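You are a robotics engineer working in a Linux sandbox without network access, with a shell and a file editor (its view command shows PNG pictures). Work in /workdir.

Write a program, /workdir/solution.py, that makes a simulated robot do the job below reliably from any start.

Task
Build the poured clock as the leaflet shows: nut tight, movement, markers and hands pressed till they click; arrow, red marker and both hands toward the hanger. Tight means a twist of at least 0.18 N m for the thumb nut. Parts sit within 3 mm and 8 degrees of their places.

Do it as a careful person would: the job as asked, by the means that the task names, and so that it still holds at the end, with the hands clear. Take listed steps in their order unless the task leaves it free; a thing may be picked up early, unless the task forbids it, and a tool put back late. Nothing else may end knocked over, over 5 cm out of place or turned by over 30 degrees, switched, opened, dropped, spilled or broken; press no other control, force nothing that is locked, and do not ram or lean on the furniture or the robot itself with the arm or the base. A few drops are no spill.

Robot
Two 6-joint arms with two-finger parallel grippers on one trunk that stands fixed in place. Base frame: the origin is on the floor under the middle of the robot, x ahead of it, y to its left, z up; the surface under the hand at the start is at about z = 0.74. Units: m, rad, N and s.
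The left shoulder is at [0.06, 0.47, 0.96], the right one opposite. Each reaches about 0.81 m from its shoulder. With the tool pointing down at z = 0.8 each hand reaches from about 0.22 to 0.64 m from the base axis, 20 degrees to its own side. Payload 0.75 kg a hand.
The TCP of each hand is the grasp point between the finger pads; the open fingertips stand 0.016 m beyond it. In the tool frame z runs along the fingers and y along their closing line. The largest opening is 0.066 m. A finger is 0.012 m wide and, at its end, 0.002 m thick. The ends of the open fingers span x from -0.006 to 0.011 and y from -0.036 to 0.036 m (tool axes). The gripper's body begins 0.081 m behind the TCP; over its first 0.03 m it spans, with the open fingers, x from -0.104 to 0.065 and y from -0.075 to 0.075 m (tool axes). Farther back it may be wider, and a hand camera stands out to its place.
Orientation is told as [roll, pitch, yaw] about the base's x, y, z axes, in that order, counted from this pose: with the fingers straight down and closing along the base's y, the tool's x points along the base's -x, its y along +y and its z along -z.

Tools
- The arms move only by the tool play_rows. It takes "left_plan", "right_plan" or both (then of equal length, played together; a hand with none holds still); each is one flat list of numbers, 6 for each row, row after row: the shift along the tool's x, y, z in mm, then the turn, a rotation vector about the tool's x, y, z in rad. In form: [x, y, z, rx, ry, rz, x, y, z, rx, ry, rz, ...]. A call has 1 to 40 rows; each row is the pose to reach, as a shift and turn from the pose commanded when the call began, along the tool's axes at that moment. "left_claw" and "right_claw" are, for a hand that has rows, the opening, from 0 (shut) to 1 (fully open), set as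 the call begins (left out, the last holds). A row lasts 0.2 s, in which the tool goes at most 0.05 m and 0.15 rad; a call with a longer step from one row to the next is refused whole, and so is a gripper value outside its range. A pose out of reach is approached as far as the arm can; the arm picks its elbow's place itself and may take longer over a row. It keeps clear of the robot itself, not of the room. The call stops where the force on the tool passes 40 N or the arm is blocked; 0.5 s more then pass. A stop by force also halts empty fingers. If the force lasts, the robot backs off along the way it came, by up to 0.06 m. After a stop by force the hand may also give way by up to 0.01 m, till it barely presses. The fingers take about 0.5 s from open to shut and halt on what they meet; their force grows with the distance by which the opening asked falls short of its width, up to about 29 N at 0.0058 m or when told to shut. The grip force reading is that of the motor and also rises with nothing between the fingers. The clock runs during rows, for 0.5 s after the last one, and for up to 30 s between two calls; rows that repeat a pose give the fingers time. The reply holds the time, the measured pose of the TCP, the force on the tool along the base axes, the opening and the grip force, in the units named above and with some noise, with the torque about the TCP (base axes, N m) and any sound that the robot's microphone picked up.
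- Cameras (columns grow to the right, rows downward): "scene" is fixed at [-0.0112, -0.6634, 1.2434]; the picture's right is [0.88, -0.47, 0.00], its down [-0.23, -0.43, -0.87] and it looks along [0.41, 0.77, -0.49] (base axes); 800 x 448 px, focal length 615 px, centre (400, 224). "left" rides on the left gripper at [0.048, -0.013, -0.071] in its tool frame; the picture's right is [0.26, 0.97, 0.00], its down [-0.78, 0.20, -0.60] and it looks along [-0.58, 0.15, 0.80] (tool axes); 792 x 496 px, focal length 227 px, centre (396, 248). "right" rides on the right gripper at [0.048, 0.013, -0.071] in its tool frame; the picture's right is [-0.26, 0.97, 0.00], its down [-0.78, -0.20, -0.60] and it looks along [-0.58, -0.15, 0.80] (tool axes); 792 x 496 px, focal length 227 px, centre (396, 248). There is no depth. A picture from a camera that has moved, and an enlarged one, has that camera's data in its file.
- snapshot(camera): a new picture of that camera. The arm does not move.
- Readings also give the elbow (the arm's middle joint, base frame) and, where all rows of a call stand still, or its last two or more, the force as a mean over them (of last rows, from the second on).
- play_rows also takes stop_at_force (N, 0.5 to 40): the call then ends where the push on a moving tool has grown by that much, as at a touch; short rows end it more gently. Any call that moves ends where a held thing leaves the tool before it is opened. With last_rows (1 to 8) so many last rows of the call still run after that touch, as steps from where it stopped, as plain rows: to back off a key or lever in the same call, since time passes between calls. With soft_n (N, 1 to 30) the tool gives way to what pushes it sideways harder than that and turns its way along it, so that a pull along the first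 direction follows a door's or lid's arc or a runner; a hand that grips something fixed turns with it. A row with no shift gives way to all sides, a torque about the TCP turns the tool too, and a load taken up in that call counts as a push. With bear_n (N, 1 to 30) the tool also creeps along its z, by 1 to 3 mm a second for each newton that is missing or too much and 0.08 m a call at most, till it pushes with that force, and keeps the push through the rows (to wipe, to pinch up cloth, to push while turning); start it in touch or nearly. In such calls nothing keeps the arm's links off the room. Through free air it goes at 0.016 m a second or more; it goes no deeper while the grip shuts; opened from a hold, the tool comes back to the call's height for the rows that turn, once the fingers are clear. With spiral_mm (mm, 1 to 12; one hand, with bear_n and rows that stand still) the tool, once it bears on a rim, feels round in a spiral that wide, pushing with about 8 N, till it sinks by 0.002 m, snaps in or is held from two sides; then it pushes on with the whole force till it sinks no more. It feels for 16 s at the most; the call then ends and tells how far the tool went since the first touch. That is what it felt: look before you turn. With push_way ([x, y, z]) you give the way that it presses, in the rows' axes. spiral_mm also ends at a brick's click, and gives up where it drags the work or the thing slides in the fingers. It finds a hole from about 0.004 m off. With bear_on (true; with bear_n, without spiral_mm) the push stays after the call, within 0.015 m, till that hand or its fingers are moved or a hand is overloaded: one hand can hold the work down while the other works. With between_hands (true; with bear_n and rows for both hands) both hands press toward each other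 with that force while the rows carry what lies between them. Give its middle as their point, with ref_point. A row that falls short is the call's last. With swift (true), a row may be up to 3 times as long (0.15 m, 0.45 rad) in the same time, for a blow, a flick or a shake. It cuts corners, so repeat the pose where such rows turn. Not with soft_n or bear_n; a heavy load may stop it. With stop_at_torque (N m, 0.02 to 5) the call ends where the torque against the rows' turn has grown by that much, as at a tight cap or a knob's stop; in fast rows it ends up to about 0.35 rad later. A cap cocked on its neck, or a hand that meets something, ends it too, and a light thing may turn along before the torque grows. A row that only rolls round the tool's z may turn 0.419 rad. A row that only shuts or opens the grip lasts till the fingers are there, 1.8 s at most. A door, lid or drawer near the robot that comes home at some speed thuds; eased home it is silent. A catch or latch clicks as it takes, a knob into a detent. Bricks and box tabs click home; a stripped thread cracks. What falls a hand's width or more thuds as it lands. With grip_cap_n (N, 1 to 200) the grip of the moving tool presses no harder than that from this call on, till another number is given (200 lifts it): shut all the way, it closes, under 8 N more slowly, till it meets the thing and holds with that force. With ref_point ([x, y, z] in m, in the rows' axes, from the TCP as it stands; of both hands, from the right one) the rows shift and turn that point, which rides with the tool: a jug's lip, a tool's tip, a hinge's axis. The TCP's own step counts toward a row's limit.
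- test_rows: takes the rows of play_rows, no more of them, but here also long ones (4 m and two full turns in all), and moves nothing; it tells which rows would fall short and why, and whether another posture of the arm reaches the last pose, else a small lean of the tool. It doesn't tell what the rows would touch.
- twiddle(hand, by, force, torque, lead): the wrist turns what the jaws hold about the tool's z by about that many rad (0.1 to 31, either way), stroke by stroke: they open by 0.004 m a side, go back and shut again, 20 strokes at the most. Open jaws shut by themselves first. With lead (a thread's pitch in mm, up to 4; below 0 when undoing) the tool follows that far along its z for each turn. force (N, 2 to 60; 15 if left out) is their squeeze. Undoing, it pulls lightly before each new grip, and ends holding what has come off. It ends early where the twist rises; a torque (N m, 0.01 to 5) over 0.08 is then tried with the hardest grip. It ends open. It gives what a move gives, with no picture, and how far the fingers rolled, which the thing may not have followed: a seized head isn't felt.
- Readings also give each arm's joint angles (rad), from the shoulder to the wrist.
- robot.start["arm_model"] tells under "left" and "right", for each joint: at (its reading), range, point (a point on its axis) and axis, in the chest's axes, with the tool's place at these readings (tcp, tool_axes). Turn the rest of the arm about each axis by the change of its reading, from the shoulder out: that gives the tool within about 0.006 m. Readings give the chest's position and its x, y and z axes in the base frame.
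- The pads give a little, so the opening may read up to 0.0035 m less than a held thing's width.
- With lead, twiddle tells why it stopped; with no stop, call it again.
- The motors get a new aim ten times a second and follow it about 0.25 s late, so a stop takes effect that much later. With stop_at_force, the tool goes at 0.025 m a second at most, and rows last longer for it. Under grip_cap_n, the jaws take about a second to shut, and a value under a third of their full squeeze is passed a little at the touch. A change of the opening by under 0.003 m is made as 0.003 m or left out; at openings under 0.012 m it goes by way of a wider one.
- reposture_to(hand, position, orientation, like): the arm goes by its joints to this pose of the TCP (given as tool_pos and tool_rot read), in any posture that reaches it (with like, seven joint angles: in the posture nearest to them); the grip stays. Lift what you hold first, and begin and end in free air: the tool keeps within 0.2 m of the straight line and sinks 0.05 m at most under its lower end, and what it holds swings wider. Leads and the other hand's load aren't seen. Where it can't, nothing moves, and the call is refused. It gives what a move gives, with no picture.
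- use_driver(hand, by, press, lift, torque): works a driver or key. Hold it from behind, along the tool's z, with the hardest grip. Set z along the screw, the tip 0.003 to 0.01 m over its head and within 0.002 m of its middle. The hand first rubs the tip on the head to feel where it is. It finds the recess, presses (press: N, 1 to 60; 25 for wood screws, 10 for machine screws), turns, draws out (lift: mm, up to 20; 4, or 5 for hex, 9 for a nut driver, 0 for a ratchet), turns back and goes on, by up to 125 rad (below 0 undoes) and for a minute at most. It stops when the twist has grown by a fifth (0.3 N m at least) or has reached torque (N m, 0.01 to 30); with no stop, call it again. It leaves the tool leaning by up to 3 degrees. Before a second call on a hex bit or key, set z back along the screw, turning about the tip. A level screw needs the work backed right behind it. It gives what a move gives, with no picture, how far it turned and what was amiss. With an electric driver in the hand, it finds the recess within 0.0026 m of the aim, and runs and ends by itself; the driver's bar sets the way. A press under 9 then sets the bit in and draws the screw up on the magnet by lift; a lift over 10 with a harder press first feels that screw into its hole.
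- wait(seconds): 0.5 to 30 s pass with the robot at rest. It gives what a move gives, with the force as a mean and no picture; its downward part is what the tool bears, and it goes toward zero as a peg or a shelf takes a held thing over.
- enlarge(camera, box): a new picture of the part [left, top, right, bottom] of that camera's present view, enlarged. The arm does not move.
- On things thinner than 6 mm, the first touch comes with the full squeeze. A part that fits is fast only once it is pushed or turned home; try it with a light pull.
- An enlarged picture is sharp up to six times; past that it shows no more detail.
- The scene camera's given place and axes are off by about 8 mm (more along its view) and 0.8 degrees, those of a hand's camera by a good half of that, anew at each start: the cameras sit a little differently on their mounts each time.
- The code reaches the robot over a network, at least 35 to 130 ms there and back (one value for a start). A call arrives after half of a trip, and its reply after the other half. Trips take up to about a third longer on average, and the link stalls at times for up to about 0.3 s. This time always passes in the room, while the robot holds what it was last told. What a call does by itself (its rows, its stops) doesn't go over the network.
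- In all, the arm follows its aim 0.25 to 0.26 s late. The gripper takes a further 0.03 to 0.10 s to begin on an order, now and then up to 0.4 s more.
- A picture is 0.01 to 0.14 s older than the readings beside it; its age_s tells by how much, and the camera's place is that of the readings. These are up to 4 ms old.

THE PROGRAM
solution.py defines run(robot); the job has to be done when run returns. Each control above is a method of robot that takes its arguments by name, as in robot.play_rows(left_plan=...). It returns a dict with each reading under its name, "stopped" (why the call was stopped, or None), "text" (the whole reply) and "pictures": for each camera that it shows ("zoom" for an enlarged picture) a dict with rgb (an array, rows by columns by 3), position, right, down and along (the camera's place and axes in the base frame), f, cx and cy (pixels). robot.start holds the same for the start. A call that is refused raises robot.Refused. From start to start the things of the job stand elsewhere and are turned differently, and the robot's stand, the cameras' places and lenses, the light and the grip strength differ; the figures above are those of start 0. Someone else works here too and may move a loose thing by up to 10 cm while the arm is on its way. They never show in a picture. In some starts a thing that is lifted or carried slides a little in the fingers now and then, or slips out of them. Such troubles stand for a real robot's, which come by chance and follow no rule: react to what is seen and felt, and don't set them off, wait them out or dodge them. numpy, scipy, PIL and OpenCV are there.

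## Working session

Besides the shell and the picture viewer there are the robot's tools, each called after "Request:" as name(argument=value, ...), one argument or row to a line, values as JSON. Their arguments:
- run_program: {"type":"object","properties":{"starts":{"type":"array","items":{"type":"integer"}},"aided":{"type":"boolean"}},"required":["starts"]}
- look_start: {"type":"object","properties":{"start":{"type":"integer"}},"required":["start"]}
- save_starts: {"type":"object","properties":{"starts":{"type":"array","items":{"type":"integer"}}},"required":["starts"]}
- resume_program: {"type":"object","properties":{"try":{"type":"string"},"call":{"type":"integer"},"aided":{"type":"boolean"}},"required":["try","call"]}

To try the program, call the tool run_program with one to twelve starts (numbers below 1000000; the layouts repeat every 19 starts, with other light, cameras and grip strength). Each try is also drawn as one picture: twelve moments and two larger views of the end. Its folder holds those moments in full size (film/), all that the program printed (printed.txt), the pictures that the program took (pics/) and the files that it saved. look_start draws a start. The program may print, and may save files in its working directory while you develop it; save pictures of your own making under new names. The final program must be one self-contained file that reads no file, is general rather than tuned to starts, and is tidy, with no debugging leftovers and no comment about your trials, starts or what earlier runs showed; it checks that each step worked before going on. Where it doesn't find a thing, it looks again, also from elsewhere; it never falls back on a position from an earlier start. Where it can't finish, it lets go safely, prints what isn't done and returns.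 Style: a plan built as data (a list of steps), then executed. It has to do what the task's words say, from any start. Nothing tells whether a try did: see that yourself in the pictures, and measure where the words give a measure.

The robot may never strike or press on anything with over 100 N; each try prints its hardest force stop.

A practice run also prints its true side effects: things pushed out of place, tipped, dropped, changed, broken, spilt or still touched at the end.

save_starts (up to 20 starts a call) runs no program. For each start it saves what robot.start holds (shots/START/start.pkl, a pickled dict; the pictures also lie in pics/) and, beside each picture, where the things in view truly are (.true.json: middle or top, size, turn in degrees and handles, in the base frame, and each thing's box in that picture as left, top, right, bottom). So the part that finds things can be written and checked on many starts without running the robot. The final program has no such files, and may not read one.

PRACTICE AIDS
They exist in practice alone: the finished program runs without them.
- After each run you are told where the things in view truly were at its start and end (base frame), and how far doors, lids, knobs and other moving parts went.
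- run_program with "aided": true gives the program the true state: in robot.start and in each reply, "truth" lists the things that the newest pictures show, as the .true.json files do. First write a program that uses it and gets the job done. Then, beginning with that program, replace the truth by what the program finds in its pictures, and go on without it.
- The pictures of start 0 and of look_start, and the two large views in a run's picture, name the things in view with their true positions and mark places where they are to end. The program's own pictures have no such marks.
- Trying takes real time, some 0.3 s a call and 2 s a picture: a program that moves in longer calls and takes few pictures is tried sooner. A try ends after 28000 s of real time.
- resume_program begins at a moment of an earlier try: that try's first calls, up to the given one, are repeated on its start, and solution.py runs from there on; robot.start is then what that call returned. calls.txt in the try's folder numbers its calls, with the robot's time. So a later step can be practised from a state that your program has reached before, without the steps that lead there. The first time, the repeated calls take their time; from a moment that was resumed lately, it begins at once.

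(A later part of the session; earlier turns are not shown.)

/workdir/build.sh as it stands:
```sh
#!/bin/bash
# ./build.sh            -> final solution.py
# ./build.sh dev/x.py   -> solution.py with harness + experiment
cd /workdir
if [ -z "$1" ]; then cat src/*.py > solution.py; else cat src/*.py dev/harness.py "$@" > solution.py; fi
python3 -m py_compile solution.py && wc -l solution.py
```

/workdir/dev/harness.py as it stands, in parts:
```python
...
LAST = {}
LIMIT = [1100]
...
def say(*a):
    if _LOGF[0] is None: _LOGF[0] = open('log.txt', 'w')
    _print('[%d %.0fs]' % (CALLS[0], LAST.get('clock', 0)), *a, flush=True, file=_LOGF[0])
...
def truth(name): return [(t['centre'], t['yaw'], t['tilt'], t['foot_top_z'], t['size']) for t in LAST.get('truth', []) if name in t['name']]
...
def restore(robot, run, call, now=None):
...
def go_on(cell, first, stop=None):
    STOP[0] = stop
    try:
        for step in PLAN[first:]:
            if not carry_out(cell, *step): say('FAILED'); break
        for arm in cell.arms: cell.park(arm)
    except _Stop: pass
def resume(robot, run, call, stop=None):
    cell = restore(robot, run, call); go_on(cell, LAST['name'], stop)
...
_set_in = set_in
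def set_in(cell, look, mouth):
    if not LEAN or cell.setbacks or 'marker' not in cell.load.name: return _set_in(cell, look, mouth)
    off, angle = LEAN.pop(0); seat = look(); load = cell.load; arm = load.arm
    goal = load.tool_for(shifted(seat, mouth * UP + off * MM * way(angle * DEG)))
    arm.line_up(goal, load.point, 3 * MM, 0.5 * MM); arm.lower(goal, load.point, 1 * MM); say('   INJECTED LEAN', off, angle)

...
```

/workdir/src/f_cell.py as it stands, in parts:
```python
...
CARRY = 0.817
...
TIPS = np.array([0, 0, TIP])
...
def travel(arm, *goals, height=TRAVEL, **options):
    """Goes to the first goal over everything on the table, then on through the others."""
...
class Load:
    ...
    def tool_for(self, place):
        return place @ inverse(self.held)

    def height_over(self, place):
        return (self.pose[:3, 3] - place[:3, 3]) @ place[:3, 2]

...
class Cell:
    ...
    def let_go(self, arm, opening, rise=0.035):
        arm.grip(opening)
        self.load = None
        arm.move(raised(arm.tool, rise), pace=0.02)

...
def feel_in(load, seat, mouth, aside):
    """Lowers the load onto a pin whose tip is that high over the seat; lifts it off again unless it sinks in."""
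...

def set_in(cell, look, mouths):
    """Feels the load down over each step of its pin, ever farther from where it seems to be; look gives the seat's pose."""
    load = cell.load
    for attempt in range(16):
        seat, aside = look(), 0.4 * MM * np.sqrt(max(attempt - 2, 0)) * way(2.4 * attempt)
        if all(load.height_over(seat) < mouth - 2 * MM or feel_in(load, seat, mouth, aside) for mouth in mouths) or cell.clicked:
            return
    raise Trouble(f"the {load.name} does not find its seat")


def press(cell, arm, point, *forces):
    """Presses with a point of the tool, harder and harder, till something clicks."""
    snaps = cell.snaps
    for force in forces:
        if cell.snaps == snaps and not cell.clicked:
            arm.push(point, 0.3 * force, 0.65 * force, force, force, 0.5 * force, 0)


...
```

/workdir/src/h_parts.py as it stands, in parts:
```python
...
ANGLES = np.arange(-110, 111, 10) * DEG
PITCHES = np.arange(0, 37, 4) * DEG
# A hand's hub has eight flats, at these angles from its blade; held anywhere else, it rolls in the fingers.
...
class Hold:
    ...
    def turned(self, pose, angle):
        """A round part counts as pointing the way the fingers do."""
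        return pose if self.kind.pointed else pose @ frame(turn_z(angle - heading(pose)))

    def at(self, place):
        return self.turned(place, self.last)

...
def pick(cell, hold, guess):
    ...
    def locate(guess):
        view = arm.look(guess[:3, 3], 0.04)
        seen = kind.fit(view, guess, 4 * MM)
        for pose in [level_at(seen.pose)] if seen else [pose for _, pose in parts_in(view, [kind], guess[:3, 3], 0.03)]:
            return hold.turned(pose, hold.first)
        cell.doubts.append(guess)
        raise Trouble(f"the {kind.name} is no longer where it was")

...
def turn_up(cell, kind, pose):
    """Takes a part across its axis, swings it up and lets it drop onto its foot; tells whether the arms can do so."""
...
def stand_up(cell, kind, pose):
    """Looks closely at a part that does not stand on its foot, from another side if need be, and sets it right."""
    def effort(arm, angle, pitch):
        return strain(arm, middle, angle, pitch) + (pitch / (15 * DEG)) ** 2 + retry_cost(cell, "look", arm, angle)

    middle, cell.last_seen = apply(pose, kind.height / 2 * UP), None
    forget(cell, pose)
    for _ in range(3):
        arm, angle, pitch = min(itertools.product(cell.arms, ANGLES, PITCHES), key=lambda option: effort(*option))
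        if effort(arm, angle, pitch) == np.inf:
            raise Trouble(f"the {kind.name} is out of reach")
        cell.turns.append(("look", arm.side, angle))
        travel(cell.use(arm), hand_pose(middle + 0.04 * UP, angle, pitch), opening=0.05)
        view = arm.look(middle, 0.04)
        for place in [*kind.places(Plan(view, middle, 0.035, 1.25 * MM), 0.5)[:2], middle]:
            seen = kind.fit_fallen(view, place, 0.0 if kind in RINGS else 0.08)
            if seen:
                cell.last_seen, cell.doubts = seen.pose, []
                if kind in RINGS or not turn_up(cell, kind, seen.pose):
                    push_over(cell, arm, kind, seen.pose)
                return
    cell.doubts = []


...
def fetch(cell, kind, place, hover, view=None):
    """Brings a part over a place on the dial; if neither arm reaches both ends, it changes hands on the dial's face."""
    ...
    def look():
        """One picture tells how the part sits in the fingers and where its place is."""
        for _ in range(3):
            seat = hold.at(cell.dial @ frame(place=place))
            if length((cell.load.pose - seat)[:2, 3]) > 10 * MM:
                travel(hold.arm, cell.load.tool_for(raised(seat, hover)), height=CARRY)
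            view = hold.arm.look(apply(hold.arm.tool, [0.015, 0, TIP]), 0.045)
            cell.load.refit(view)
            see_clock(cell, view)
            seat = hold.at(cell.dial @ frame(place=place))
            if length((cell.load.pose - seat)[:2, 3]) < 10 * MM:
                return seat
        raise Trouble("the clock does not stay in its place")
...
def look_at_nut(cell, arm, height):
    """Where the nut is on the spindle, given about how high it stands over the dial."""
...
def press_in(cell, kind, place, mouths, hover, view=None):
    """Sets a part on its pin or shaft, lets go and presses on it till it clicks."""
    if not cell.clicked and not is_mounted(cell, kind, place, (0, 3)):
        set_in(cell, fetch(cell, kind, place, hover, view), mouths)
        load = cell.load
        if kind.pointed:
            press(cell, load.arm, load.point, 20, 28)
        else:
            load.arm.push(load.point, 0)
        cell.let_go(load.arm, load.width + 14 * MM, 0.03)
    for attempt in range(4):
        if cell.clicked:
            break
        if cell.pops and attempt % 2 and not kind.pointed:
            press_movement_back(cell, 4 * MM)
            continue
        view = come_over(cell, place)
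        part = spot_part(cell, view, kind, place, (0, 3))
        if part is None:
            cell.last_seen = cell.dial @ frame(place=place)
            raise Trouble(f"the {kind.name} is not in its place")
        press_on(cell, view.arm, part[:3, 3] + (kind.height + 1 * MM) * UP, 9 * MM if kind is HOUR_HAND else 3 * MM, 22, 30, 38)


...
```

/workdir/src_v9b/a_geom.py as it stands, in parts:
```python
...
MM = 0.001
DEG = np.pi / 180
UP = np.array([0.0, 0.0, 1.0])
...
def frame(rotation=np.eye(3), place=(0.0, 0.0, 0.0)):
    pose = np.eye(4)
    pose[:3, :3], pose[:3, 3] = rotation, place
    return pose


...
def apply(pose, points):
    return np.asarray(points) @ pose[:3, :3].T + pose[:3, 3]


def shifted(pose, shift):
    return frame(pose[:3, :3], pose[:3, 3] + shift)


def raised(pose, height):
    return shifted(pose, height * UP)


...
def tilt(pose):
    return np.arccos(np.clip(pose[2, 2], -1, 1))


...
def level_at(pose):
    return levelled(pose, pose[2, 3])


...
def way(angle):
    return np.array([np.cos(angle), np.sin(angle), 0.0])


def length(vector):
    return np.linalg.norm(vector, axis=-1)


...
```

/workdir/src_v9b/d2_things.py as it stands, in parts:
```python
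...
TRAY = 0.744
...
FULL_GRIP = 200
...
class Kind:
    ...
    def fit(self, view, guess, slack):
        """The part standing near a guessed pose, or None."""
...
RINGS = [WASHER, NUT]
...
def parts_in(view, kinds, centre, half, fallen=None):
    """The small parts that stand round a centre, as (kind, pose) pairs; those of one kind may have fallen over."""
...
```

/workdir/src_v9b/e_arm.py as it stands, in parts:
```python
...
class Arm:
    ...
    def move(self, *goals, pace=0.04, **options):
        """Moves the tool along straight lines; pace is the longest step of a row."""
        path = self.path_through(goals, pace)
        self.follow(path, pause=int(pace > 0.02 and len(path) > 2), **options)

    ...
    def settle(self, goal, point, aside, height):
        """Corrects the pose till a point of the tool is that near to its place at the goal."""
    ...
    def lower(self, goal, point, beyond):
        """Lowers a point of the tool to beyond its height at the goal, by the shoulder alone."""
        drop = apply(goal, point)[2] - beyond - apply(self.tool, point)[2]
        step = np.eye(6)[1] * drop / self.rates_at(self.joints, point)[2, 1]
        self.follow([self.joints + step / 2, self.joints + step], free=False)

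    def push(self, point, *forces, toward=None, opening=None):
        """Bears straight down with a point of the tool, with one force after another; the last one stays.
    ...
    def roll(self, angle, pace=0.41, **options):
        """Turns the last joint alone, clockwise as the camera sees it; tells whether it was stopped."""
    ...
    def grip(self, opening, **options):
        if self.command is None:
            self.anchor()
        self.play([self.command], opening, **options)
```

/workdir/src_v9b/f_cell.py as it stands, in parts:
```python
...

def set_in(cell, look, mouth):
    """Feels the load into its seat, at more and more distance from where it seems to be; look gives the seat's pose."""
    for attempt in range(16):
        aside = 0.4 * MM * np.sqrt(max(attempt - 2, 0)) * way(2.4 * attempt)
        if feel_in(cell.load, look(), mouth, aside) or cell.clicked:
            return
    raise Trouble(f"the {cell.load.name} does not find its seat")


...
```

```bash
cd /workdir && sed -n 1,75p dev/harness.py | cut -c1-200; sed -n '/^def restore(/,/^def go_on/p' dev/harness.py
```

```text
# ======================= development harness =======================
import pickle, time, os, traceback, types, glob
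np.set_printoptions(precision=4, suppress=True, linewidth=170)
CALLS = [0]
LOG = []
LAST = {}
LIMIT = [1100]
_link = Cell.link
def _dev_link(self, name, **a):
    r = _link(self, name, **a); CALLS[0] += 1
    if 'left_force' in r or 'right_force' in r: LAST['reply'] = r
    if 'clock' in r: LAST['clock'] = r['clock']
    if 'truth' in r and r['truth']: LAST['truth'] = r['truth']
    LAST['cell'] = self
    if LAST.get('clock', 0) > LIMIT[0]: print('TIME LIMIT'); raise _Stop
    if r.get('heard') or r.get('stopped'): say('   !!', name, r.get('heard'), r.get('stopped'))
    if 'out of reach' in r['text']: say('   !!', [l for l in r['text'].split('\n') if 'out of reach' in l])
    LOG.append((CALLS[0], name, a, {k: v for k, v in r.items() if k != 'pictures'}))
    return r
Cell.link = _dev_link
_print = print
_LOGF = [None]
def say(*a):
    if _LOGF[0] is None: _LOGF[0] = open('log.txt', 'w')
    _print('[%d %.0fs]' % (CALLS[0], LAST.get('clock', 0)), *a, flush=True, file=_LOGF[0])
def print(*a):
    say('>>>>', *a); _print('[%d]' % CALLS[0], ' '.join(map(str, a))[:130], flush=True)
def mm(v): return np.round(np.asarray(v) / MM, 1)
def pg(a, b):
    d = gap(a, b); return '%s mm %s deg' % (mm(d[:3]), np.round(d[3:] / DEG, 1))
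def pp(p): return '%s h%.1f t%.1f' % (mm(p[:3, 3]), heading(p) / DEG, tilt(p) / DEG)
def truth(name): return [(t['centre'], t['yaw'], t['tilt'], t['foot_top_z'], t['size']) for t in LAST.get('truth', []) if name in t['name']]
class _P(pickle.Pickler):
    def persistent_id(s, o):
        if o is s.robot: return 'robot'
        if isinstance(o, types.MethodType): return 'link'
        if isinstance(o, cv2.SIFT): return 'sift'
        if isinstance(o, type) and globals().get(o.__name__) is o and o.__module__ == Cell.__module__: return 'g:' + o.__name__
        if isinstance(o, Kind): return 'k:' + o.name
class _U(pickle.Unpickler):
    def persistent_load(s, i):
        if i == 'robot': return s.robot
        if i == 'link': return None
        if i == 'sift': return cv2.SIFT_create(1500)
        if i[:2] == 'k:': return next(k for k in KINDS if k.name == i[2:])
        return globals()[i[2:]]
def checkpoint(cell, name):
    with open('ck_%04d.pkl' % CALLS[0], 'wb') as f:
        p = _P(f); p.robot = cell.robot; p.dump((cell, CALLS[0], name))
def restore(robot, run, call, now=None):
    with open(glob.glob('/workdir/runs/%s*/ck_%04d.pkl' % (run, call))[0], 'rb') as f:
        u = _U(f); u.robot = robot; cell, CALLS[0], name = u.load()
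    for arm in cell.arms:
        arm.link = cell.link
        if arm.side + '_tool_pos' in robot.start: arm.take_reading(robot.start)
    if now: CALLS[0] = now
    if now:
        for arm in cell.arms: arm.command = None
    LAST['name'] = name; cell.setbacks = 0
    if not hasattr(cell, 'work'): cell.work = None if cell.tray_edge is None else level([WORK, max(cell.tray_edge + 0.105, -0.02), TABLE], 25 * DEG)
    return cell
def brief(r, side='left'):
    keep = [l for l in r['text'].split('\n') if not l.startswith(('left_', 'right_', 'chest', 'clock', 'left joints', 'right joints', 'truth'))]
    return 'F%s T%s w%.1f g%.0f %s' % (r[side + '_force'], r[side + '_ft_torque'], r[side + '_width'] / MM, r[side + '_gripper_force'], ' | '.join(keep)[:400])
def overlay(view, items, name=None):
    im = view.rgb.copy()
    for shape, local in items:
        P, N, _ = marks_of(view, shape, local, ())
        for u in view.pixels(apply(local, P)): cv2.circle(im, (int(u[0] * 8), int(u[1] * 8)), 7, (255, 0, 255), -1, cv2.LINE_AA, 3)
    cv2.imwrite('ov_%04d%s.jpg' % (CALLS[0], name or ''), im[..., ::-1])
_real_run = run
def run(robot):
    t = time.time()
    try: experiment(robot)
def restore(robot, run, call, now=None):
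    with open(glob.glob('/workdir/runs/%s*/ck_%04d.pkl' % (run, call))[0], 'rb') as f:
        u = _U(f); u.robot = robot; cell, CALLS[0], name = u.load()
    for arm in cell.arms:
        arm.link = cell.link
        if arm.side + '_tool_pos' in robot.start: arm.take_reading(robot.start)
    if now: CALLS[0] = now
    if now:
        for arm in cell.arms: arm.command = None
    LAST['name'] = name; cell.setbacks = 0
    if not hasattr(cell, 'work'): cell.work = None if cell.tray_edge is None else level([WORK, max(cell.tray_edge + 0.105, -0.02), TABLE], 25 * DEG)
    return cell
def brief(r, side='left'):
    keep = [l for l in r['text'].split('\n') if not l.startswith(('left_', 'right_', 'chest', 'clock', 'left joints', 'right joints', 'truth'))]
    return 'F%s T%s w%.1f g%.0f %s' % (r[side + '_force'], r[side + '_ft_torque'], r[side + '_width'] / MM, r[side + '_gripper_force'], ' | '.join(keep)[:400])
def overlay(view, items, name=None):
    im = view.rgb.copy()
    for shape, local in items:
        P, N, _ = marks_of(view, shape, local, ())
        for u in view.pixels(apply(local, P)): cv2.circle(im, (int(u[0] * 8), int(u[1] * 8)), 7, (255, 0, 255), -1, cv2.LINE_AA, 3)
    cv2.imwrite('ov_%04d%s.jpg' % (CALLS[0], name or ''), im[..., ::-1])
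_real_run = run
def run(robot):
    t = time.time()
    try: experiment(robot)
    except Exception: say(traceback.format_exc()); _print(traceback.format_exc()[-400:])
    pickle.dump(LOG, open('log.pkl', 'wb')); pickle.dump(FOLLOW, open('follow.pkl', 'wb')); print('end; sim %.0f real %.0f s' % (LAST.get('clock', 0), time.time() - t))
FOLLOW = []
_follow = Arm.follow
def _dev_follow(self, path, opening=None, free=True, pause=0):
    if self.command is None: self.anchor()
    q0, w0 = self.joints.copy(), self.wander.copy()
    r = _follow(self, path, opening, free, pause)
    if self.command is None: return r
    c = self.chain.solve(self.command, self.joints)[0]
    FOLLOW.append(dict(call=CALLS[0], side=self.side, free=free, q0=q0, path=np.array(path), q=self.joints.copy(), c=c, sag=self.sag(self.joints), lever=self.rates_at(self.joints, [0, 0, -0.2])[2], w0=w0, pause=pause))
    return r
Arm.follow = _dev_follow

def after(owner, name):
    def deco(f):
        orig = globals()[name] if owner is None else getattr(owner, name)
        def g(*a, **k):
            r = orig(*a, **k); f(r, *a, **k); return r
        if owner is None: globals()[name] = g
        else: setattr(owner, name, g)
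    return deco
def near_truth(pose, key=''):
    T = [t for t in LAST.get('truth', []) if key in t['name']]
    if not T: return ''
    t = min(T, key=lambda t: length(np.array(t['centre'][:2]) - pose[:2, 3]))
    return '| true %s %s h%.0f t%.0f z%s' % (t['name'], t['centre'][:2], wrap((t['yaw'] + 90) * DEG) / DEG, t['tilt'], t['foot_top_z'])
def F(arm):
    r = LAST['reply']; return 'F%s w%.1f' % (r[arm.side + '_force'], arm.opening / MM)
def rel(what, arm):
    load = LAST['cell'].load; seat = LAST.get('seat')
    if load and seat is not None: say('      %-8s' % what, mm(load.pose[:3, 3] - seat[:3, 3]), 'tilt %.1f h%.1f' % (tilt(load.pose) / DEG, wrap(heading(load.pose) - heading(seat)) / DEG), F(arm))
_feel = feel_in
def feel_in(load, seat, *a):
    LAST['seat'] = seat; r = _feel(load, seat, *a); say('    PECK', load.name, r); return r
after(Arm, 'line_up')(lambda r, arm, *a: rel('lined', arm))
after(Arm, 'lower')(lambda r, arm, g, p, b: rel('lower %.0f' % (b / MM), arm))
after(Arm, 'push')(lambda r, arm, p, *f, **k: rel('push %.0f' % max(f), arm))
_refit = Load.refit
def _dev_refit(self, view):
    before = self.held
    try: s = _refit(self, view)
    except Trouble: overlay(view, [(self.shape, inverse(self.arm.mount) @ self.held)], 'bad'); raise
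    say('    refit', pg(before, self.held), 'q%.2f n%d' % (s.quality, s.count)); overlay(view, [(self.shape, s.local)]); return s
Load.refit = _dev_refit
_find = Pattern.find
def _dev_find(self, view, guess, *a):
    s = _find(self, view, guess, *a); say('    dial', s and '%s | %s n%d' % (pp(s.pose), pg(guess, s.pose), s.count)); return s
Pattern.find = _dev_find
after(None, 'approach')(lambda r, arm, guess, *a: say('   located', pp(r), 'moved', mm(r[:3, 3] - guess[:3, 3]), near_truth(r)))
_take = take
def take(arm, grasp, *a, **k):
    try: _take(arm, grasp, *a, **k)
    finally: say('   take', pg(grasp, arm.tool), F(arm))
after(None, 'plan_hold')(lambda h, *a: say('   hold', h.arm.side, 'pitch %.0f first %.0f last %.0f cost %.1f' % (h.pitch / DEG, h.first / DEG, h.last / DEG, h.cost)))
after(None, 'survey')(lambda r, cell, spot, *a: say('   survey', spot, ' '.join('%s(%d,%d,%d%s)' % (k.name[:2], *mm(p[:3, 3]), ' t%d' % (tilt(p) / DEG) if tilt(p) else '') for k, p in cell.parts)))
after(None, 'look_at_nut')(lambda r, cell, *a: say('   nut', mm(r - cell.dial[:3, 3]), 'twist', cell.left.twist))
after(None, 'nip_up')(lambda r, arm, f: say('   nip', r, 'friction', f, 'twists', [l[3]['left_ft_torque'][2] for l in LOG[-10:] if 'left_ft_torque' in l[3]]))
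after(None, 'tray_edge')(lambda r, cell: say('   edge', r))
after(None, 'dial_lies_right')(lambda r, cell: say('   checked dial', r, pg(raised(cell.case, FACE), cell.dial), truth('dial'), truth('case')))
after(None, 'find_mount')(lambda r, v, n: say('   mount', pg(n, r[0]), 'q%.2f' % r[1]))
after(None, 'calibrate')(lambda r, cell, arm, *a: say('   errors', arm.side, np.round(arm.errors[:9] * 1e3, 1)))
after(None, 'fit_case')(lambda s, v, p: say('   fit_case', s and '%s q%.2f n%d' % (pp(s.pose), s.quality, s.count), s and near_truth(s.pose, 'case')))
after(None, 'fit_movement')(lambda s, v, p: say('   fit_movement', s and '%s q%.2f n%d' % (pp(s.pose), s.quality, s.count), s and near_truth(s.pose, 'movem')))
after(None, 'fit_dial')(lambda s, v, p: say('   fit_dial', s and '%s q%.2f n%d' % (pp(s.pose), s.quality, s.count), s and near_truth(s.pose, 'dial')))
after(Cell, 'recover')(lambda r, cell: say('   recovered'))
_carry = carry_out
STOP = [None]
class _Stop(Exception): pass
def carry_out(cell, name, *a):
    names = [s[0] for s in PLAN]
    if name in names:
        k = names.index(name)
        if CALLS[0]: checkpoint(cell, k)
        if STOP[0] is not None and k >= STOP[0]: raise _Stop
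        say('==== STEP', k, name); LAST['seat'] = None
    return _carry(cell, name, *a)
def go_on(cell, first, stop=None):
```

```bash
cd /workdir && python3 - <<'EOF'
def sub(f, a, b):
    s = open(f).read(); assert s.count(a) == 1, (f, a, s.count(a)); open(f, 'w').write(s.replace(a, b))
sub('src/f_cell.py', '''def set_in(cell, look, mouths):
    """Feels the load down over each step of its pin, ever farther from where it seems to be; look gives the seat's pose."""
    load = cell.load
    for attempt in range(16):
        seat, aside = look(), 0.4 * MM * np.sqrt(max(attempt - 2, 0)) * way(2.4 * attempt)
        if all(load.height_over(seat) < mouth - 2 * MM or feel_in(load, seat, mouth, aside) for mouth in mouths) or cell.clicked:
            return
''', '''def set_in(cell, look, mouths, forces):
    """Feels the load down over each step of its pin, ever farther from where it seems to be; look gives the seat's pose.

    Given forces, it is pressed as well, and lifted off again if it jams."""
    load, arm = cell.load, cell.load.arm
    for attempt in range(16):
        seat, aside = look(), 0.4 * MM * np.sqrt(max(attempt - 2, 0)) * way(2.4 * attempt)
        if all(feel_in(load, seat, mouth, aside) for mouth in mouths):
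            if not forces:
                return arm.push(load.point, 0)
            press(cell, arm, load.point, *forces)
            if cell.clicked or load.height_over(seat) < mouths[-1] - 3 * MM:
                return
            arm.lower(load.tool_for(raised(seat, mouths[0])), load.point, -6 * MM)
        if cell.clicked:
            return
''')
sub('src/h_parts.py', '''        set_in(cell, fetch(cell, kind, place, hover, view), mouths)
        load = cell.load
        if kind.pointed:
            press(cell, load.arm, load.point, 20, 28)
        else:
            load.arm.push(load.point, 0)
        cell.let_go(load.arm, load.width + 14 * MM, 0.03)
''', '''        set_in(cell, fetch(cell, kind, place, hover, view), mouths, (20, 28) if kind.pointed else ())
        cell.let_go(cell.load.arm, cell.load.width + 14 * MM, 0.03)
''')
sub('src/h_parts.py', '''        seen = kind.fit(view, guess, 4 * MM)
        for pose in [level_at(seen.pose)] if seen else [pose for _, pose in parts_in(view, [kind], guess[:3, 3], 0.03)]:
            return hold.turned(pose, hold.first)
''', '''        starts = [raised(guess, lift * MM) for lift in (0, -5, 5)]
        for seen in filter(None, (kind.fit(view, start, 4 * MM) for start in starts)):
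            return hold.turned(level_at(seen.pose), hold.first)
        for _, pose in (part for start in starts for part in parts_in(view, [kind], start[:3, 3], 0.03)):
            return hold.turned(pose, hold.first)
''')
sub('src/h_parts.py', '''                if kind in RINGS or not turn_up(cell, kind, seen.pose):
''', '''                if tilt(seen.pose) > 6 * DEG and (kind in RINGS or not turn_up(cell, kind, seen.pose)):
''')
sub('src/h_parts.py', 'PITCHES = np.arange(0, 37, 4) * DEG', 'PITCHES = np.arange(0, 49, 4) * DEG')
sub('src/h_parts.py', '''            seat = hold.at(cell.dial @ frame(place=place))
            if length((cell.load.pose - seat)[:2, 3]) > 10 * MM:
                travel(hold.arm, cell.load.tool_for(raised(seat, hover)), height=CARRY)
''', '''            above = raised(hold.at(cell.dial @ frame(place=place)), hover)
            if length((cell.load.pose - above)[:3, 3]) > 10 * MM:
                travel(hold.arm, cell.load.tool_for(above), height=CARRY)
''')
sub('dev/harness.py', 'def set_in(cell, look, mouth):', 'def set_in(cell, look, *mouth):')
s = open('dev/harness.py').read().replace('_set_in(cell, look, mouth)', '_set_in(cell, look, *mouth)'); open('dev/harness.py', 'w').write(s)
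EOF
cat > dev/x.py <<'EOF'
def experiment(robot):
    LIMIT[0] = 1400
    run, ck = ('060_start109', 206) if abs(robot.start['clock'] - 313) < 3 else ('060_start102', 210)
    cell = restore(robot, run, ck); LAST['cell'] = cell
    arm = cell.left
    def show(what):
        r = LAST['reply']; arm.look(cell.dial[:3, 3], 0.055)
        n, m, w = truth('nut'), truth('movement'), truth('washer')
        say('  %-10s j6 %.2f z %.1f w %.1f Fz %.1f T %.2f | nut %s mov %s washer %s rel %s' % (what, arm.joints[5], (apply(arm.tool, TIPS) - cell.dial[:3, 3])[2] / MM, arm.opening / MM,
            r['left_force'][2], r['left_ft_torque'][2], n and n[0][1], m and m[0][1], w and w[0][1], n and m and (n[0][1] - m[0][1]) % 360))
    for force, sense in ((0, 1), (6, 1), (10, 1), (14, 1), (18, 1), (6, -1), (10, -1), (14, -1), (14, -1), (10, -1), (14, 1), (14, 1), (14, 1), (14, 1), (14, 1)):
        nut = look_at_nut(cell, arm, 4 * MM)
        goal = shifted(arm.tool, nut + 5.5 * MM * UP - apply(arm.tool, TIPS))
        arm.move(goal, pace=0.012, opening=0.036); arm.settle(goal, TIPS, 1 * MM, 0.8 * MM)
        arm.grip(0, grip_cap_n=FULL_GRIP)
        say('TRIAL', force, sense)
        arm.push(TIPS, force); show('pushed')
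        for _ in range(3):
            arm.roll(0.1 * sense); show('rolled')
        arm.push(TIPS, 0, opening=0.036)
        arm.move(raised(arm.tool, 0.02), pace=0.02)
EOF
./build.sh dev/x.py; grep 'STEP 9' runs/060_start10[29]/log.txt
```

```text
2586 solution.py
runs/060_start102/log.txt:[210 294s] ==== STEP 9 press on the red marker
runs/060_start109/log.txt:[206 313s] ==== STEP 9 press on the red marker
```

Request:
resume_program(
  try="060_start109",
  call=206,
  aided=true,
)

```text
start 109: the program ran to its end; ended at 479 s after 234 calls; force stops 0; side effects: none; picture: runs/061_start109/film.png
truly, at the start (base frame, m): clock case middle [0.437, 0.128, 0.753], turned -14.0 degrees; poured dial middle [0.507, 0.392, 0.792], turned -101.0 degrees; rubber washer middle [0.499, -0.067, 0.754], turned 88.0 degrees; clock movement middle [0.352, 0.421, 0.771], turned -101.0 degrees; thumb nut middle [0.583, -0.077, 0.748], turned -41.0 degrees; twelve marker middle [0.341, -0.162, 0.75], turned 88.0 degrees; hour marker middle [0.389, -0.216, 0.75], turned 88.0 degrees; hour marker middle [0.344, -0.058, 0.75], turned 88.0 degrees; quarter marker middle [0.392, -0.112, 0.75], turned 88.0 degrees; hour marker middle [0.441, -0.166, 0.75], turned 88.0 degrees; hour marker middle [0.339, -0.214, 0.75], turned 88.0 degrees; quarter marker middle [0.444, -0.062, 0.75], turned 88.0 degrees; hour marker middle [0.342, -0.11, 0.75], turned 88.0 degrees; hour marker middle [0.391, -0.164, 0.75], turned 88.0 degrees; quarter marker middle [0.439, -0.218, 0.75], turned 88.0 degrees; hour marker middle [0.394, -0.06, 0.75], turned 88.0 degrees
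truly, at the end (base frame, m): clock case middle [0.363, 0.089, 0.753], turned -99.0 degrees; poured dial middle [0.339, 0.093, 0.77], turned -100.0 degrees; rubber washer middle [0.339, 0.093, 0.774], turned 73.0 degrees; clock movement middle [0.335, 0.093, 0.775], turned -99.0 degrees; thumb nut middle [0.339, 0.092, 0.78], turned -99.0 degrees; twelve marker middle [0.34, -0.163, 0.75], turned 88.0 degrees; hour marker middle [0.389, -0.217, 0.75], turned 88.0 degrees; hour marker middle [0.344, -0.059, 0.75], turned 88.0 degrees; quarter marker middle [0.392, -0.113, 0.75], turned 88.0 degrees; hour marker middle [0.44, -0.166, 0.75], turned 88.0 degrees; hour marker middle [0.339, -0.215, 0.75], turned 88.0 degrees; quarter marker middle [0.444, -0.062, 0.75], turned 88.0 degrees; hour marker middle [0.342, -0.111, 0.75], turned 88.0 degrees; hour marker middle [0.39, -0.165, 0.75], turned 88.0 degrees; quarter marker middle [0.439, -0.218, 0.75], turned 88.0 degrees; hour marker middle [0.394, -0.061, 0.75], turned 88.0 degrees
[440] end; sim 479 real 361 s
```

```bash
cd /workdir && grep -E 'TRIAL|pushed|rolled|!!' runs/061_start109/log.txt | cut -c1-130 | sed -E 's/^\[[0-9]+ [0-9]+s\] //'
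```

```text
TRIAL 0 1
  pushed     j6 2.07 z 8.5 w 23.0 Fz -1.6 T -0.06 | nut -48.0 mov -63.0 washer 110.0 rel 15.0
  rolled     j6 1.98 z 8.5 w 23.0 Fz -2.3 T 0.25 | nut -53.0 mov -67.0 washer 105.0 rel 14.0
  rolled     j6 1.88 z 8.5 w 23.0 Fz -2.5 T 0.20 | nut -59.0 mov -73.0 washer 100.0 rel 14.0
  rolled     j6 1.78 z 8.7 w 23.1 Fz -1.5 T 0.27 | nut -64.0 mov -78.0 washer 94.0 rel 14.0
TRIAL 6 1
  pushed     j6 1.77 z 8.6 w 23.0 Fz 8.4 T -0.01 | nut -64.0 mov -78.0 washer 94.0 rel 14.0
  rolled     j6 1.70 z 8.2 w 23.4 Fz 11.3 T 0.56 | nut -64.0 mov -78.0 washer 94.0 rel 14.0
  rolled     j6 1.59 z 8.3 w 24.0 Fz 10.0 T 0.50 | nut -64.0 mov -78.0 washer 94.0 rel 14.0
  rolled     j6 1.49 z 7.8 w 24.4 Fz 11.1 T 0.46 | nut -65.0 mov -78.0 washer 94.0 rel 13.0
TRIAL 10 1
  pushed     j6 1.48 z 8.4 w 24.7 Fz 15.8 T -0.07 | nut -65.0 mov -78.0 washer 94.0 rel 13.0
  rolled     j6 1.41 z 7.7 w 24.9 Fz 13.7 T 0.37 | nut -65.0 mov -78.0 washer 94.0 rel 13.0
  rolled     j6 1.30 z 6.8 w 24.8 Fz 9.2 T 0.31 | nut -65.0 mov -78.0 washer 94.0 rel 13.0
  rolled     j6 1.20 z 6.1 w 24.4 Fz 9.7 T 0.20 | nut -65.0 mov -78.0 washer 94.0 rel 13.0
TRIAL 14 1
  pushed     j6 1.19 z 9.4 w 24.3 Fz 17.8 T 0.03 | nut -65.0 mov -78.0 washer 94.0 rel 13.0
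  rolled     j6 1.09 z 7.8 w 23.5 Fz 16.3 T 0.00 | nut -65.0 mov -78.0 washer 94.0 rel 13.0
  rolled     j6 1.01 z 6.7 w 23.1 Fz 14.9 T 0.24 | nut -65.0 mov -78.0 washer 94.0 rel 13.0
  rolled     j6 0.91 z 5.7 w 23.4 Fz 12.1 T 0.57 | nut -65.0 mov -79.0 washer 94.0 rel 14.0
TRIAL 18 1
  pushed     j6 0.91 z 7.1 w 23.6 Fz 18.6 T 0.17 | nut -65.0 mov -79.0 washer 93.0 rel 14.0
  rolled     j6 0.83 z 4.7 w 23.8 Fz 16.8 T 0.42 | nut -67.0 mov -79.0 washer 93.0 rel 12.0
  rolled     j6 0.72 z 4.6 w 23.8 Fz 16.4 T 0.40 | nut -72.0 mov -79.0 washer 93.0 rel 7.0
  rolled     j6 0.63 z 4.6 w 23.8 Fz 16.1 T 0.44 | nut -78.0 mov -79.0 washer 93.0 rel 1.0
TRIAL 6 -1
  pushed     j6 0.62 z 12.0 w 23.0 Fz 9.3 T 0.00 | nut -85.0 mov -86.0 washer 85.0 rel 1.0
  rolled     j6 0.71 z 12.0 w 23.2 Fz 11.1 T -0.38 | nut -85.0 mov -86.0 washer 85.0 rel 1.0
  rolled     j6 0.81 z 11.7 w 23.6 Fz 11.1 T -0.28 | nut -85.0 mov -86.0 washer 85.0 rel 1.0
  rolled     j6 0.91 z 11.6 w 23.8 Fz 12.5 T -0.22 | nut -85.0 mov -86.0 washer 86.0 rel 1.0
TRIAL 10 -1
  pushed     j6 0.91 z 9.3 w 24.6 Fz 16.1 T 0.00 | nut -85.0 mov -86.0 washer 86.0 rel 1.0
  rolled     j6 0.99 z 8.1 w 24.9 Fz 13.6 T -0.31 | nut -85.0 mov -86.0 washer 86.0 rel 1.0
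  rolled     j6 1.09 z 7.1 w 24.9 Fz 11.6 T -0.21 | nut -85.0 mov -86.0 washer 86.0 rel 1.0
  rolled     j6 1.20 z 6.3 w 24.7 Fz 12.9 T -0.15 | nut -85.0 mov -86.0 washer 86.0 rel 1.0
TRIAL 14 -1
  pushed     j6 1.20 z 10.6 w 23.0 Fz 17.0 T 0.07 | nut -98.0 mov -99.0 washer 73.0 rel 1.0
  rolled     j6 1.28 z 9.5 w 23.1 Fz 16.7 T -0.40 | nut -98.0 mov -99.0 washer 73.0 rel 1.0
  rolled     j6 1.38 z 8.7 w 23.7 Fz 15.3 T -0.43 | nut -97.0 mov -99.0 washer 73.0 rel 2.0
  rolled     j6 1.49 z 8.1 w 23.9 Fz 14.4 T -0.30 | nut -97.0 mov -99.0 washer 73.0 rel 2.0
TRIAL 14 -1
  pushed     j6 1.49 z 9.4 w 24.7 Fz 17.4 T 0.03 | nut -97.0 mov -99.0 washer 73.0 rel 2.0
  rolled     j6 1.57 z 8.1 w 24.9 Fz 17.1 T -0.27 | nut -97.0 mov -99.0 washer 73.0 rel 2.0
  rolled     j6 1.67 z 7.2 w 25.0 Fz 15.4 T -0.20 | nut -97.0 mov -99.0 washer 73.0 rel 2.0
  rolled     j6 1.78 z 6.1 w 24.6 Fz 14.6 T 0.03 | nut -97.0 mov -99.0 washer 73.0 rel 2.0
TRIAL 10 -1
  pushed     j6 1.78 z 9.3 w 24.5 Fz 15.4 T 0.04 | nut -97.0 mov -99.0 washer 73.0 rel 2.0
  rolled     j6 1.87 z 8.3 w 23.8 Fz 13.4 T 0.06 | nut -97.0 mov -99.0 washer 73.0 rel 2.0
  rolled     j6 1.97 z 7.2 w 23.2 Fz 10.7 T -0.19 | nut -97.0 mov -99.0 washer 73.0 rel 2.0
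  rolled     j6 2.06 z 6.8 w 23.3 Fz 10.3 T -0.45 | nut -97.0 mov -99.0 washer 73.0 rel 2.0
TRIAL 14 1
  pushed     j6 2.06 z 8.2 w 23.3 Fz 17.6 T 0.00 | nut -97.0 mov -98.0 washer 74.0 rel 1.0
  rolled     j6 1.98 z 7.0 w 23.3 Fz 15.6 T 0.38 | nut -97.0 mov -98.0 washer 73.0 rel 1.0
  rolled     j6 1.89 z 5.9 w 23.8 Fz 14.3 T 0.58 | nut -97.0 mov -98.0 washer 73.0 rel 1.0
  rolled     j6 1.79 z 5.5 w 24.5 Fz 13.0 T 0.54 | nut -97.0 mov -98.0 washer 73.0 rel 1.0
TRIAL 14 1
  pushed     j6 1.78 z 9.1 w 24.5 Fz 16.6 T 0.06 | nut -97.0 mov -98.0 washer 73.0 rel 1.0
  rolled     j6 1.70 z 8.3 w 24.9 Fz 16.4 T 0.39 | nut -97.0 mov -99.0 washer 73.0 rel 2.0
  rolled     j6 1.59 z 7.3 w 25.1 Fz 12.8 T 0.32 | nut -97.0 mov -99.0 washer 73.0 rel 2.0
  rolled     j6 1.50 z 6.5 w 25.0 Fz 14.8 T 0.30 | nut -97.0 mov -99.0 washer 73.0 rel 2.0
TRIAL 14 1
  pushed     j6 1.49 z 7.8 w 24.8 Fz 18.7 T 0.05 | nut -97.0 mov -98.0 washer 73.0 rel 1.0
  rolled     j6 1.39 z 5.9 w 24.2 Fz 15.8 T 0.00 | nut -97.0 mov -98.0 washer 73.0 rel 1.0
  rolled     j6 1.30 z 5.0 w 23.5 Fz 14.4 T 0.06 | nut -97.0 mov -98.0 washer 73.0 rel 1.0
  rolled     j6 1.21 z 4.7 w 23.3 Fz 13.2 T 0.32 | nut -97.0 mov -98.0 washer 73.0 rel 1.0
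TRIAL 14 1
  pushed     j6 1.20 z 9.1 w 23.1 Fz 17.7 T 0.10 | nut -97.0 mov -98.0 washer 73.0 rel 1.0
  rolled     j6 1.12 z 7.7 w 23.4 Fz 15.7 T 0.56 | nut -97.0 mov -99.0 washer 73.0 rel 2.0
  rolled     j6 1.02 z 6.4 w 24.1 Fz 14.5 T 0.46 | nut -98.0 mov -99.0 washer 73.0 rel 1.0
  rolled     j6 0.92 z 4.9 w 24.6 Fz 15.6 T 0.47 | nut -99.0 mov -99.0 washer 73.0 rel 0.0
TRIAL 14 1
  pushed     j6 0.92 z 10.8 w 24.5 Fz 18.1 T 0.07 | nut -99.0 mov -99.0 washer 73.0 rel 0.0
  rolled     j6 0.83 z 9.8 w 24.9 Fz 15.8 T 0.32 | nut -99.0 mov -99.0 washer 73.0 rel 0.0
  rolled     j6 0.73 z 8.3 w 24.9 Fz 13.7 T 0.25 | nut -99.0 mov -99.0 washer 73.0 rel 0.0
  rolled     j6 0.62 z 7.1 w 24.6 Fz 12.7 T 0.13 | nut -99.0 mov -99.0 washer 73.0 rel 0.0
```

```bash
cd /workdir; cat > dev/x.py <<'EOF'
def experiment(robot):
    LIMIT[0] = 1400
    if robot.start['clock'] > 600:
        return resume(robot, '060_start122', 558)
    if robot.start['clock'] < 200:
        return resume(robot, '060_start105', 122, stop=8)
    cell = restore(robot, '060_start105', 122, now=146); LAST['cell'] = cell
    cell.parts = []; cell.spots.insert(0, np.array([0.7, -0.23, TRAY]))
    go_on(cell, 7, 9)
EOF
./build.sh dev/x.py; sed -n '/^def go_on/,/^DROPS/p' dev/harness.py | head -20; sed -n 144,148p runs/060_start105/calls.txt
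```

```text
2574 solution.py
def go_on(cell, first, stop=None):
    STOP[0] = stop
    try:
        for step in PLAN[first:]:
            if not carry_out(cell, *step): say('FAILED'); break
        for arm in cell.arms: cell.park(arm)
    except _Stop: pass
def resume(robot, run, call, stop=None):
    cell = restore(robot, run, call); go_on(cell, LAST['name'], stop)
def full(robot, stop=None):
    STOP[0] = stop
    try: _real_run(robot)
    except _Stop: pass


def dump(tag, view, **k):
    d = dict(jpg=cv2.imencode('.jpg', view.rgb, [cv2.IMWRITE_JPEG_QUALITY, 96])[1], focal=view.focal, centre=view.centre, opening=view.opening, mount=view.arm.mount, tool=view.tool, **k)
    pickle.dump(d, open('dump_%s_%04d.pkl' % (tag, CALLS[0]), 'wb'))
_spot = spot_part
def spot_part(cell, view, kind, place, lifts=(0,)):
144 215.4 s play_rows
145 218.1 s play_rows
146 219.2 s play_rows
147 221.0 s play_rows
148 221.2 s enlarge
```

Request:
resume_program(
  try="060_start105",
  call=146,
)

```text
start 105: the program ran to its end; ended at 369 s after 96 calls; force stops 0; side effects: none; picture: runs/062_start105/film.png
truly, at the start (base frame, m): clock case middle [0.494, 0.025, 0.753], turned 16.0 degrees; poured dial middle [0.514, 0.312, 0.792], turned -85.0 degrees; rubber washer middle [0.497, -0.19, 0.754], turned 90.0 degrees; clock movement middle [0.356, 0.299, 0.771], turned -85.0 degrees; thumb nut middle [0.72, -0.243, 0.744], turned -125.0 degrees; twelve marker middle [0.342, -0.291, 0.75], turned 90.0 degrees; hour marker middle [0.392, -0.343, 0.75], turned 90.0 degrees; hour marker middle [0.342, -0.187, 0.75], turned 90.0 degrees; quarter marker middle [0.392, -0.239, 0.75], turned 90.0 degrees; hour marker middle [0.442, -0.291, 0.75],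 turned 90.0 degrees; hour marker middle [0.342, -0.343, 0.75], turned 90.0 degrees; quarter marker middle [0.442, -0.187, 0.75], turned 90.0 degrees; hour marker middle [0.342, -0.239, 0.75], turned 90.0 degrees; hour marker middle [0.392, -0.291, 0.75], turned 90.0 degrees; quarter marker middle [0.442, -0.343, 0.75], turned 90.0 degrees; hour marker middle [0.392, -0.187, 0.75], turned 90.0 degrees
truly, at the end (base frame, m): clock case middle [0.345, -0.016, 0.753], turned -63.0 degrees; poured dial middle [0.324, -0.026, 0.77], turned -63.0 degrees; rubber washer middle [0.324, -0.026, 0.774], turned 123.0 degrees; clock movement middle [0.319, -0.029, 0.775], turned -63.0 degrees; thumb nut middle [0.324, -0.026, 0.78], turned -173.0 degrees; twelve marker middle [0.341, -0.292, 0.75], turned 90.0 degrees; hour marker middle [0.391, -0.344, 0.75], turned 90.0 degrees; hour marker middle [0.341, -0.188, 0.75], turned 90.0 degrees; quarter marker middle [0.391, -0.24, 0.75], turned 90.0 degrees; hour marker middle [0.441, -0.292, 0.75], turned 90.0 degrees; hour marker middle [0.341, -0.344, 0.75], turned 90.0 degrees; quarter marker middle [0.441, -0.188, 0.75], turned 90.0 degrees; hour marker middle [0.341, -0.24, 0.75], turned 90.0 degrees; hour marker middle [0.391, -0.292, 0.75], turned 90.0 degrees; quarter marker middle [0.441, -0.344, 0.75], turned 90.0 degrees; hour marker middle [0.391, -0.188, 0.75], turned 90.0 degrees
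[242] end; sim 369 real 292 s
```

Request:
resume_program(
  try="060_start105",
  call=122,
)

```text
start 105: the program ran to its end; ended at 239 s after 44 calls; force stops 0; side effects: none; picture: runs/063_start105/film.png
truly, at the start (base frame, m): clock case middle [0.494, 0.025, 0.753], turned 16.0 degrees; poured dial middle [0.514, 0.312, 0.792], turned -85.0 degrees; rubber washer middle [0.497, -0.19, 0.754], turned 90.0 degrees; clock movement middle [0.356, 0.299, 0.771], turned -85.0 degrees; thumb nut middle [0.72, -0.243, 0.744], turned -125.0 degrees; twelve marker middle [0.342, -0.291, 0.75], turned 90.0 degrees; hour marker middle [0.392, -0.343, 0.75], turned 90.0 degrees; hour marker middle [0.342, -0.187, 0.75], turned 90.0 degrees; quarter marker middle [0.392, -0.239, 0.75], turned 90.0 degrees; hour marker middle [0.442, -0.291, 0.75], turned 90.0 degrees; hour marker middle [0.342, -0.343, 0.75], turned 90.0 degrees; quarter marker middle [0.442, -0.187, 0.75], turned 90.0 degrees; hour marker middle [0.342, -0.239, 0.75], turned 90.0 degrees; hour marker middle [0.392, -0.291, 0.75], turned 90.0 degrees; quarter marker middle [0.442, -0.343, 0.75], turned 90.0 degrees; hour marker middle [0.392, -0.187, 0.75], turned 90.0 degrees
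truly, at the end (base frame, m): clock case middle [0.345, -0.02, 0.753], turned -63.0 degrees; poured dial middle [0.324, -0.031, 0.77], turned -63.0 degrees; rubber washer middle [0.325, -0.031, 0.774], turned 87.0 degrees; clock movement middle [0.32, -0.033, 0.775], turned -63.0 degrees; thumb nut middle [0.324, -0.031, 0.788], turned -118.0 degrees; twelve marker middle [0.341, -0.292, 0.75], turned 90.0 degrees; hour marker middle [0.391, -0.344, 0.75], turned 90.0 degrees; hour marker middle [0.341, -0.188, 0.75], turned 90.0 degrees; quarter marker middle [0.391, -0.24, 0.75], turned 90.0 degrees; hour marker middle [0.441, -0.292, 0.75], turned 90.0 degrees; hour marker middle [0.341, -0.344, 0.75], turned 90.0 degrees; quarter marker middle [0.441, -0.188, 0.75], turned 90.0 degrees; hour marker middle [0.341, -0.24, 0.75], turned 90.0 degrees; hour marker middle [0.391, -0.292, 0.75], turned 90.0 degrees; quarter marker middle [0.441, -0.344, 0.75], turned 90.0 degrees; hour marker middle [0.391, -0.188, 0.75], turned 90.0 degrees
[135] slip on the thumb nut: the fingers missed what they were to take
[166] end; sim 239 real 88 s
```

```bash
cd /workdir && ls && wc -l src/*.py && cat build.sh && cat dev/x.py && ls runs | tail -20
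```

```text
__pycache__
an1.py
an2.py
an3.py
an4.py
an5.py
an6.py
an6b.py
an6c.py
an7.py
build.sh
dev
mont.py
pics
runs
shots
solution.py
solution_clean_v8.py
src
src_v1
src_v2
src_v3
src_v4
src_v5
src_v6
src_v7
src_v8
src_v9a
src_v9b
start0
survey.py
t1.py
t2.py
   118 src/a_geom.py
   305 src/c_view.py
   196 src/d1_dial.py
   181 src/d2_things.py
   332 src/e_arm.py
   271 src/f_cell.py
   336 src/g_steps.py
   532 src/h_parts.py
    51 src/z_plan.py
  2322 total
#!/bin/bash
# ./build.sh            -> final solution.py
# ./build.sh dev/x.py   -> solution.py with harness + experiment
cd /workdir
if [ -z "$1" ]; then cat src/*.py > solution.py; else cat src/*.py dev/harness.py "$@" > solution.py; fi
python3 -m py_compile solution.py && wc -l solution.py
def experiment(robot):
    LIMIT[0] = 1400
    if robot.start['clock'] > 600:
        return resume(robot, '060_start122', 558)
    if robot.start['clock'] < 200:
        return resume(robot, '060_start105', 122, stop=8)
    cell = restore(robot, '060_start105', 122, now=146); LAST['cell'] = cell
    cell.parts = []; cell.spots.insert(0, np.array([0.7, -0.23, TRAY]))
    go_on(cell, 7, 9)
059_start94
059_start95
059_start96
059_start97
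059_start98
060_start100
060_start101
060_start102
060_start104
060_start105
060_start106
060_start107
060_start108
060_start109
060_start110
060_start122
060_start99
061_start109
062_start105
063_start105
```

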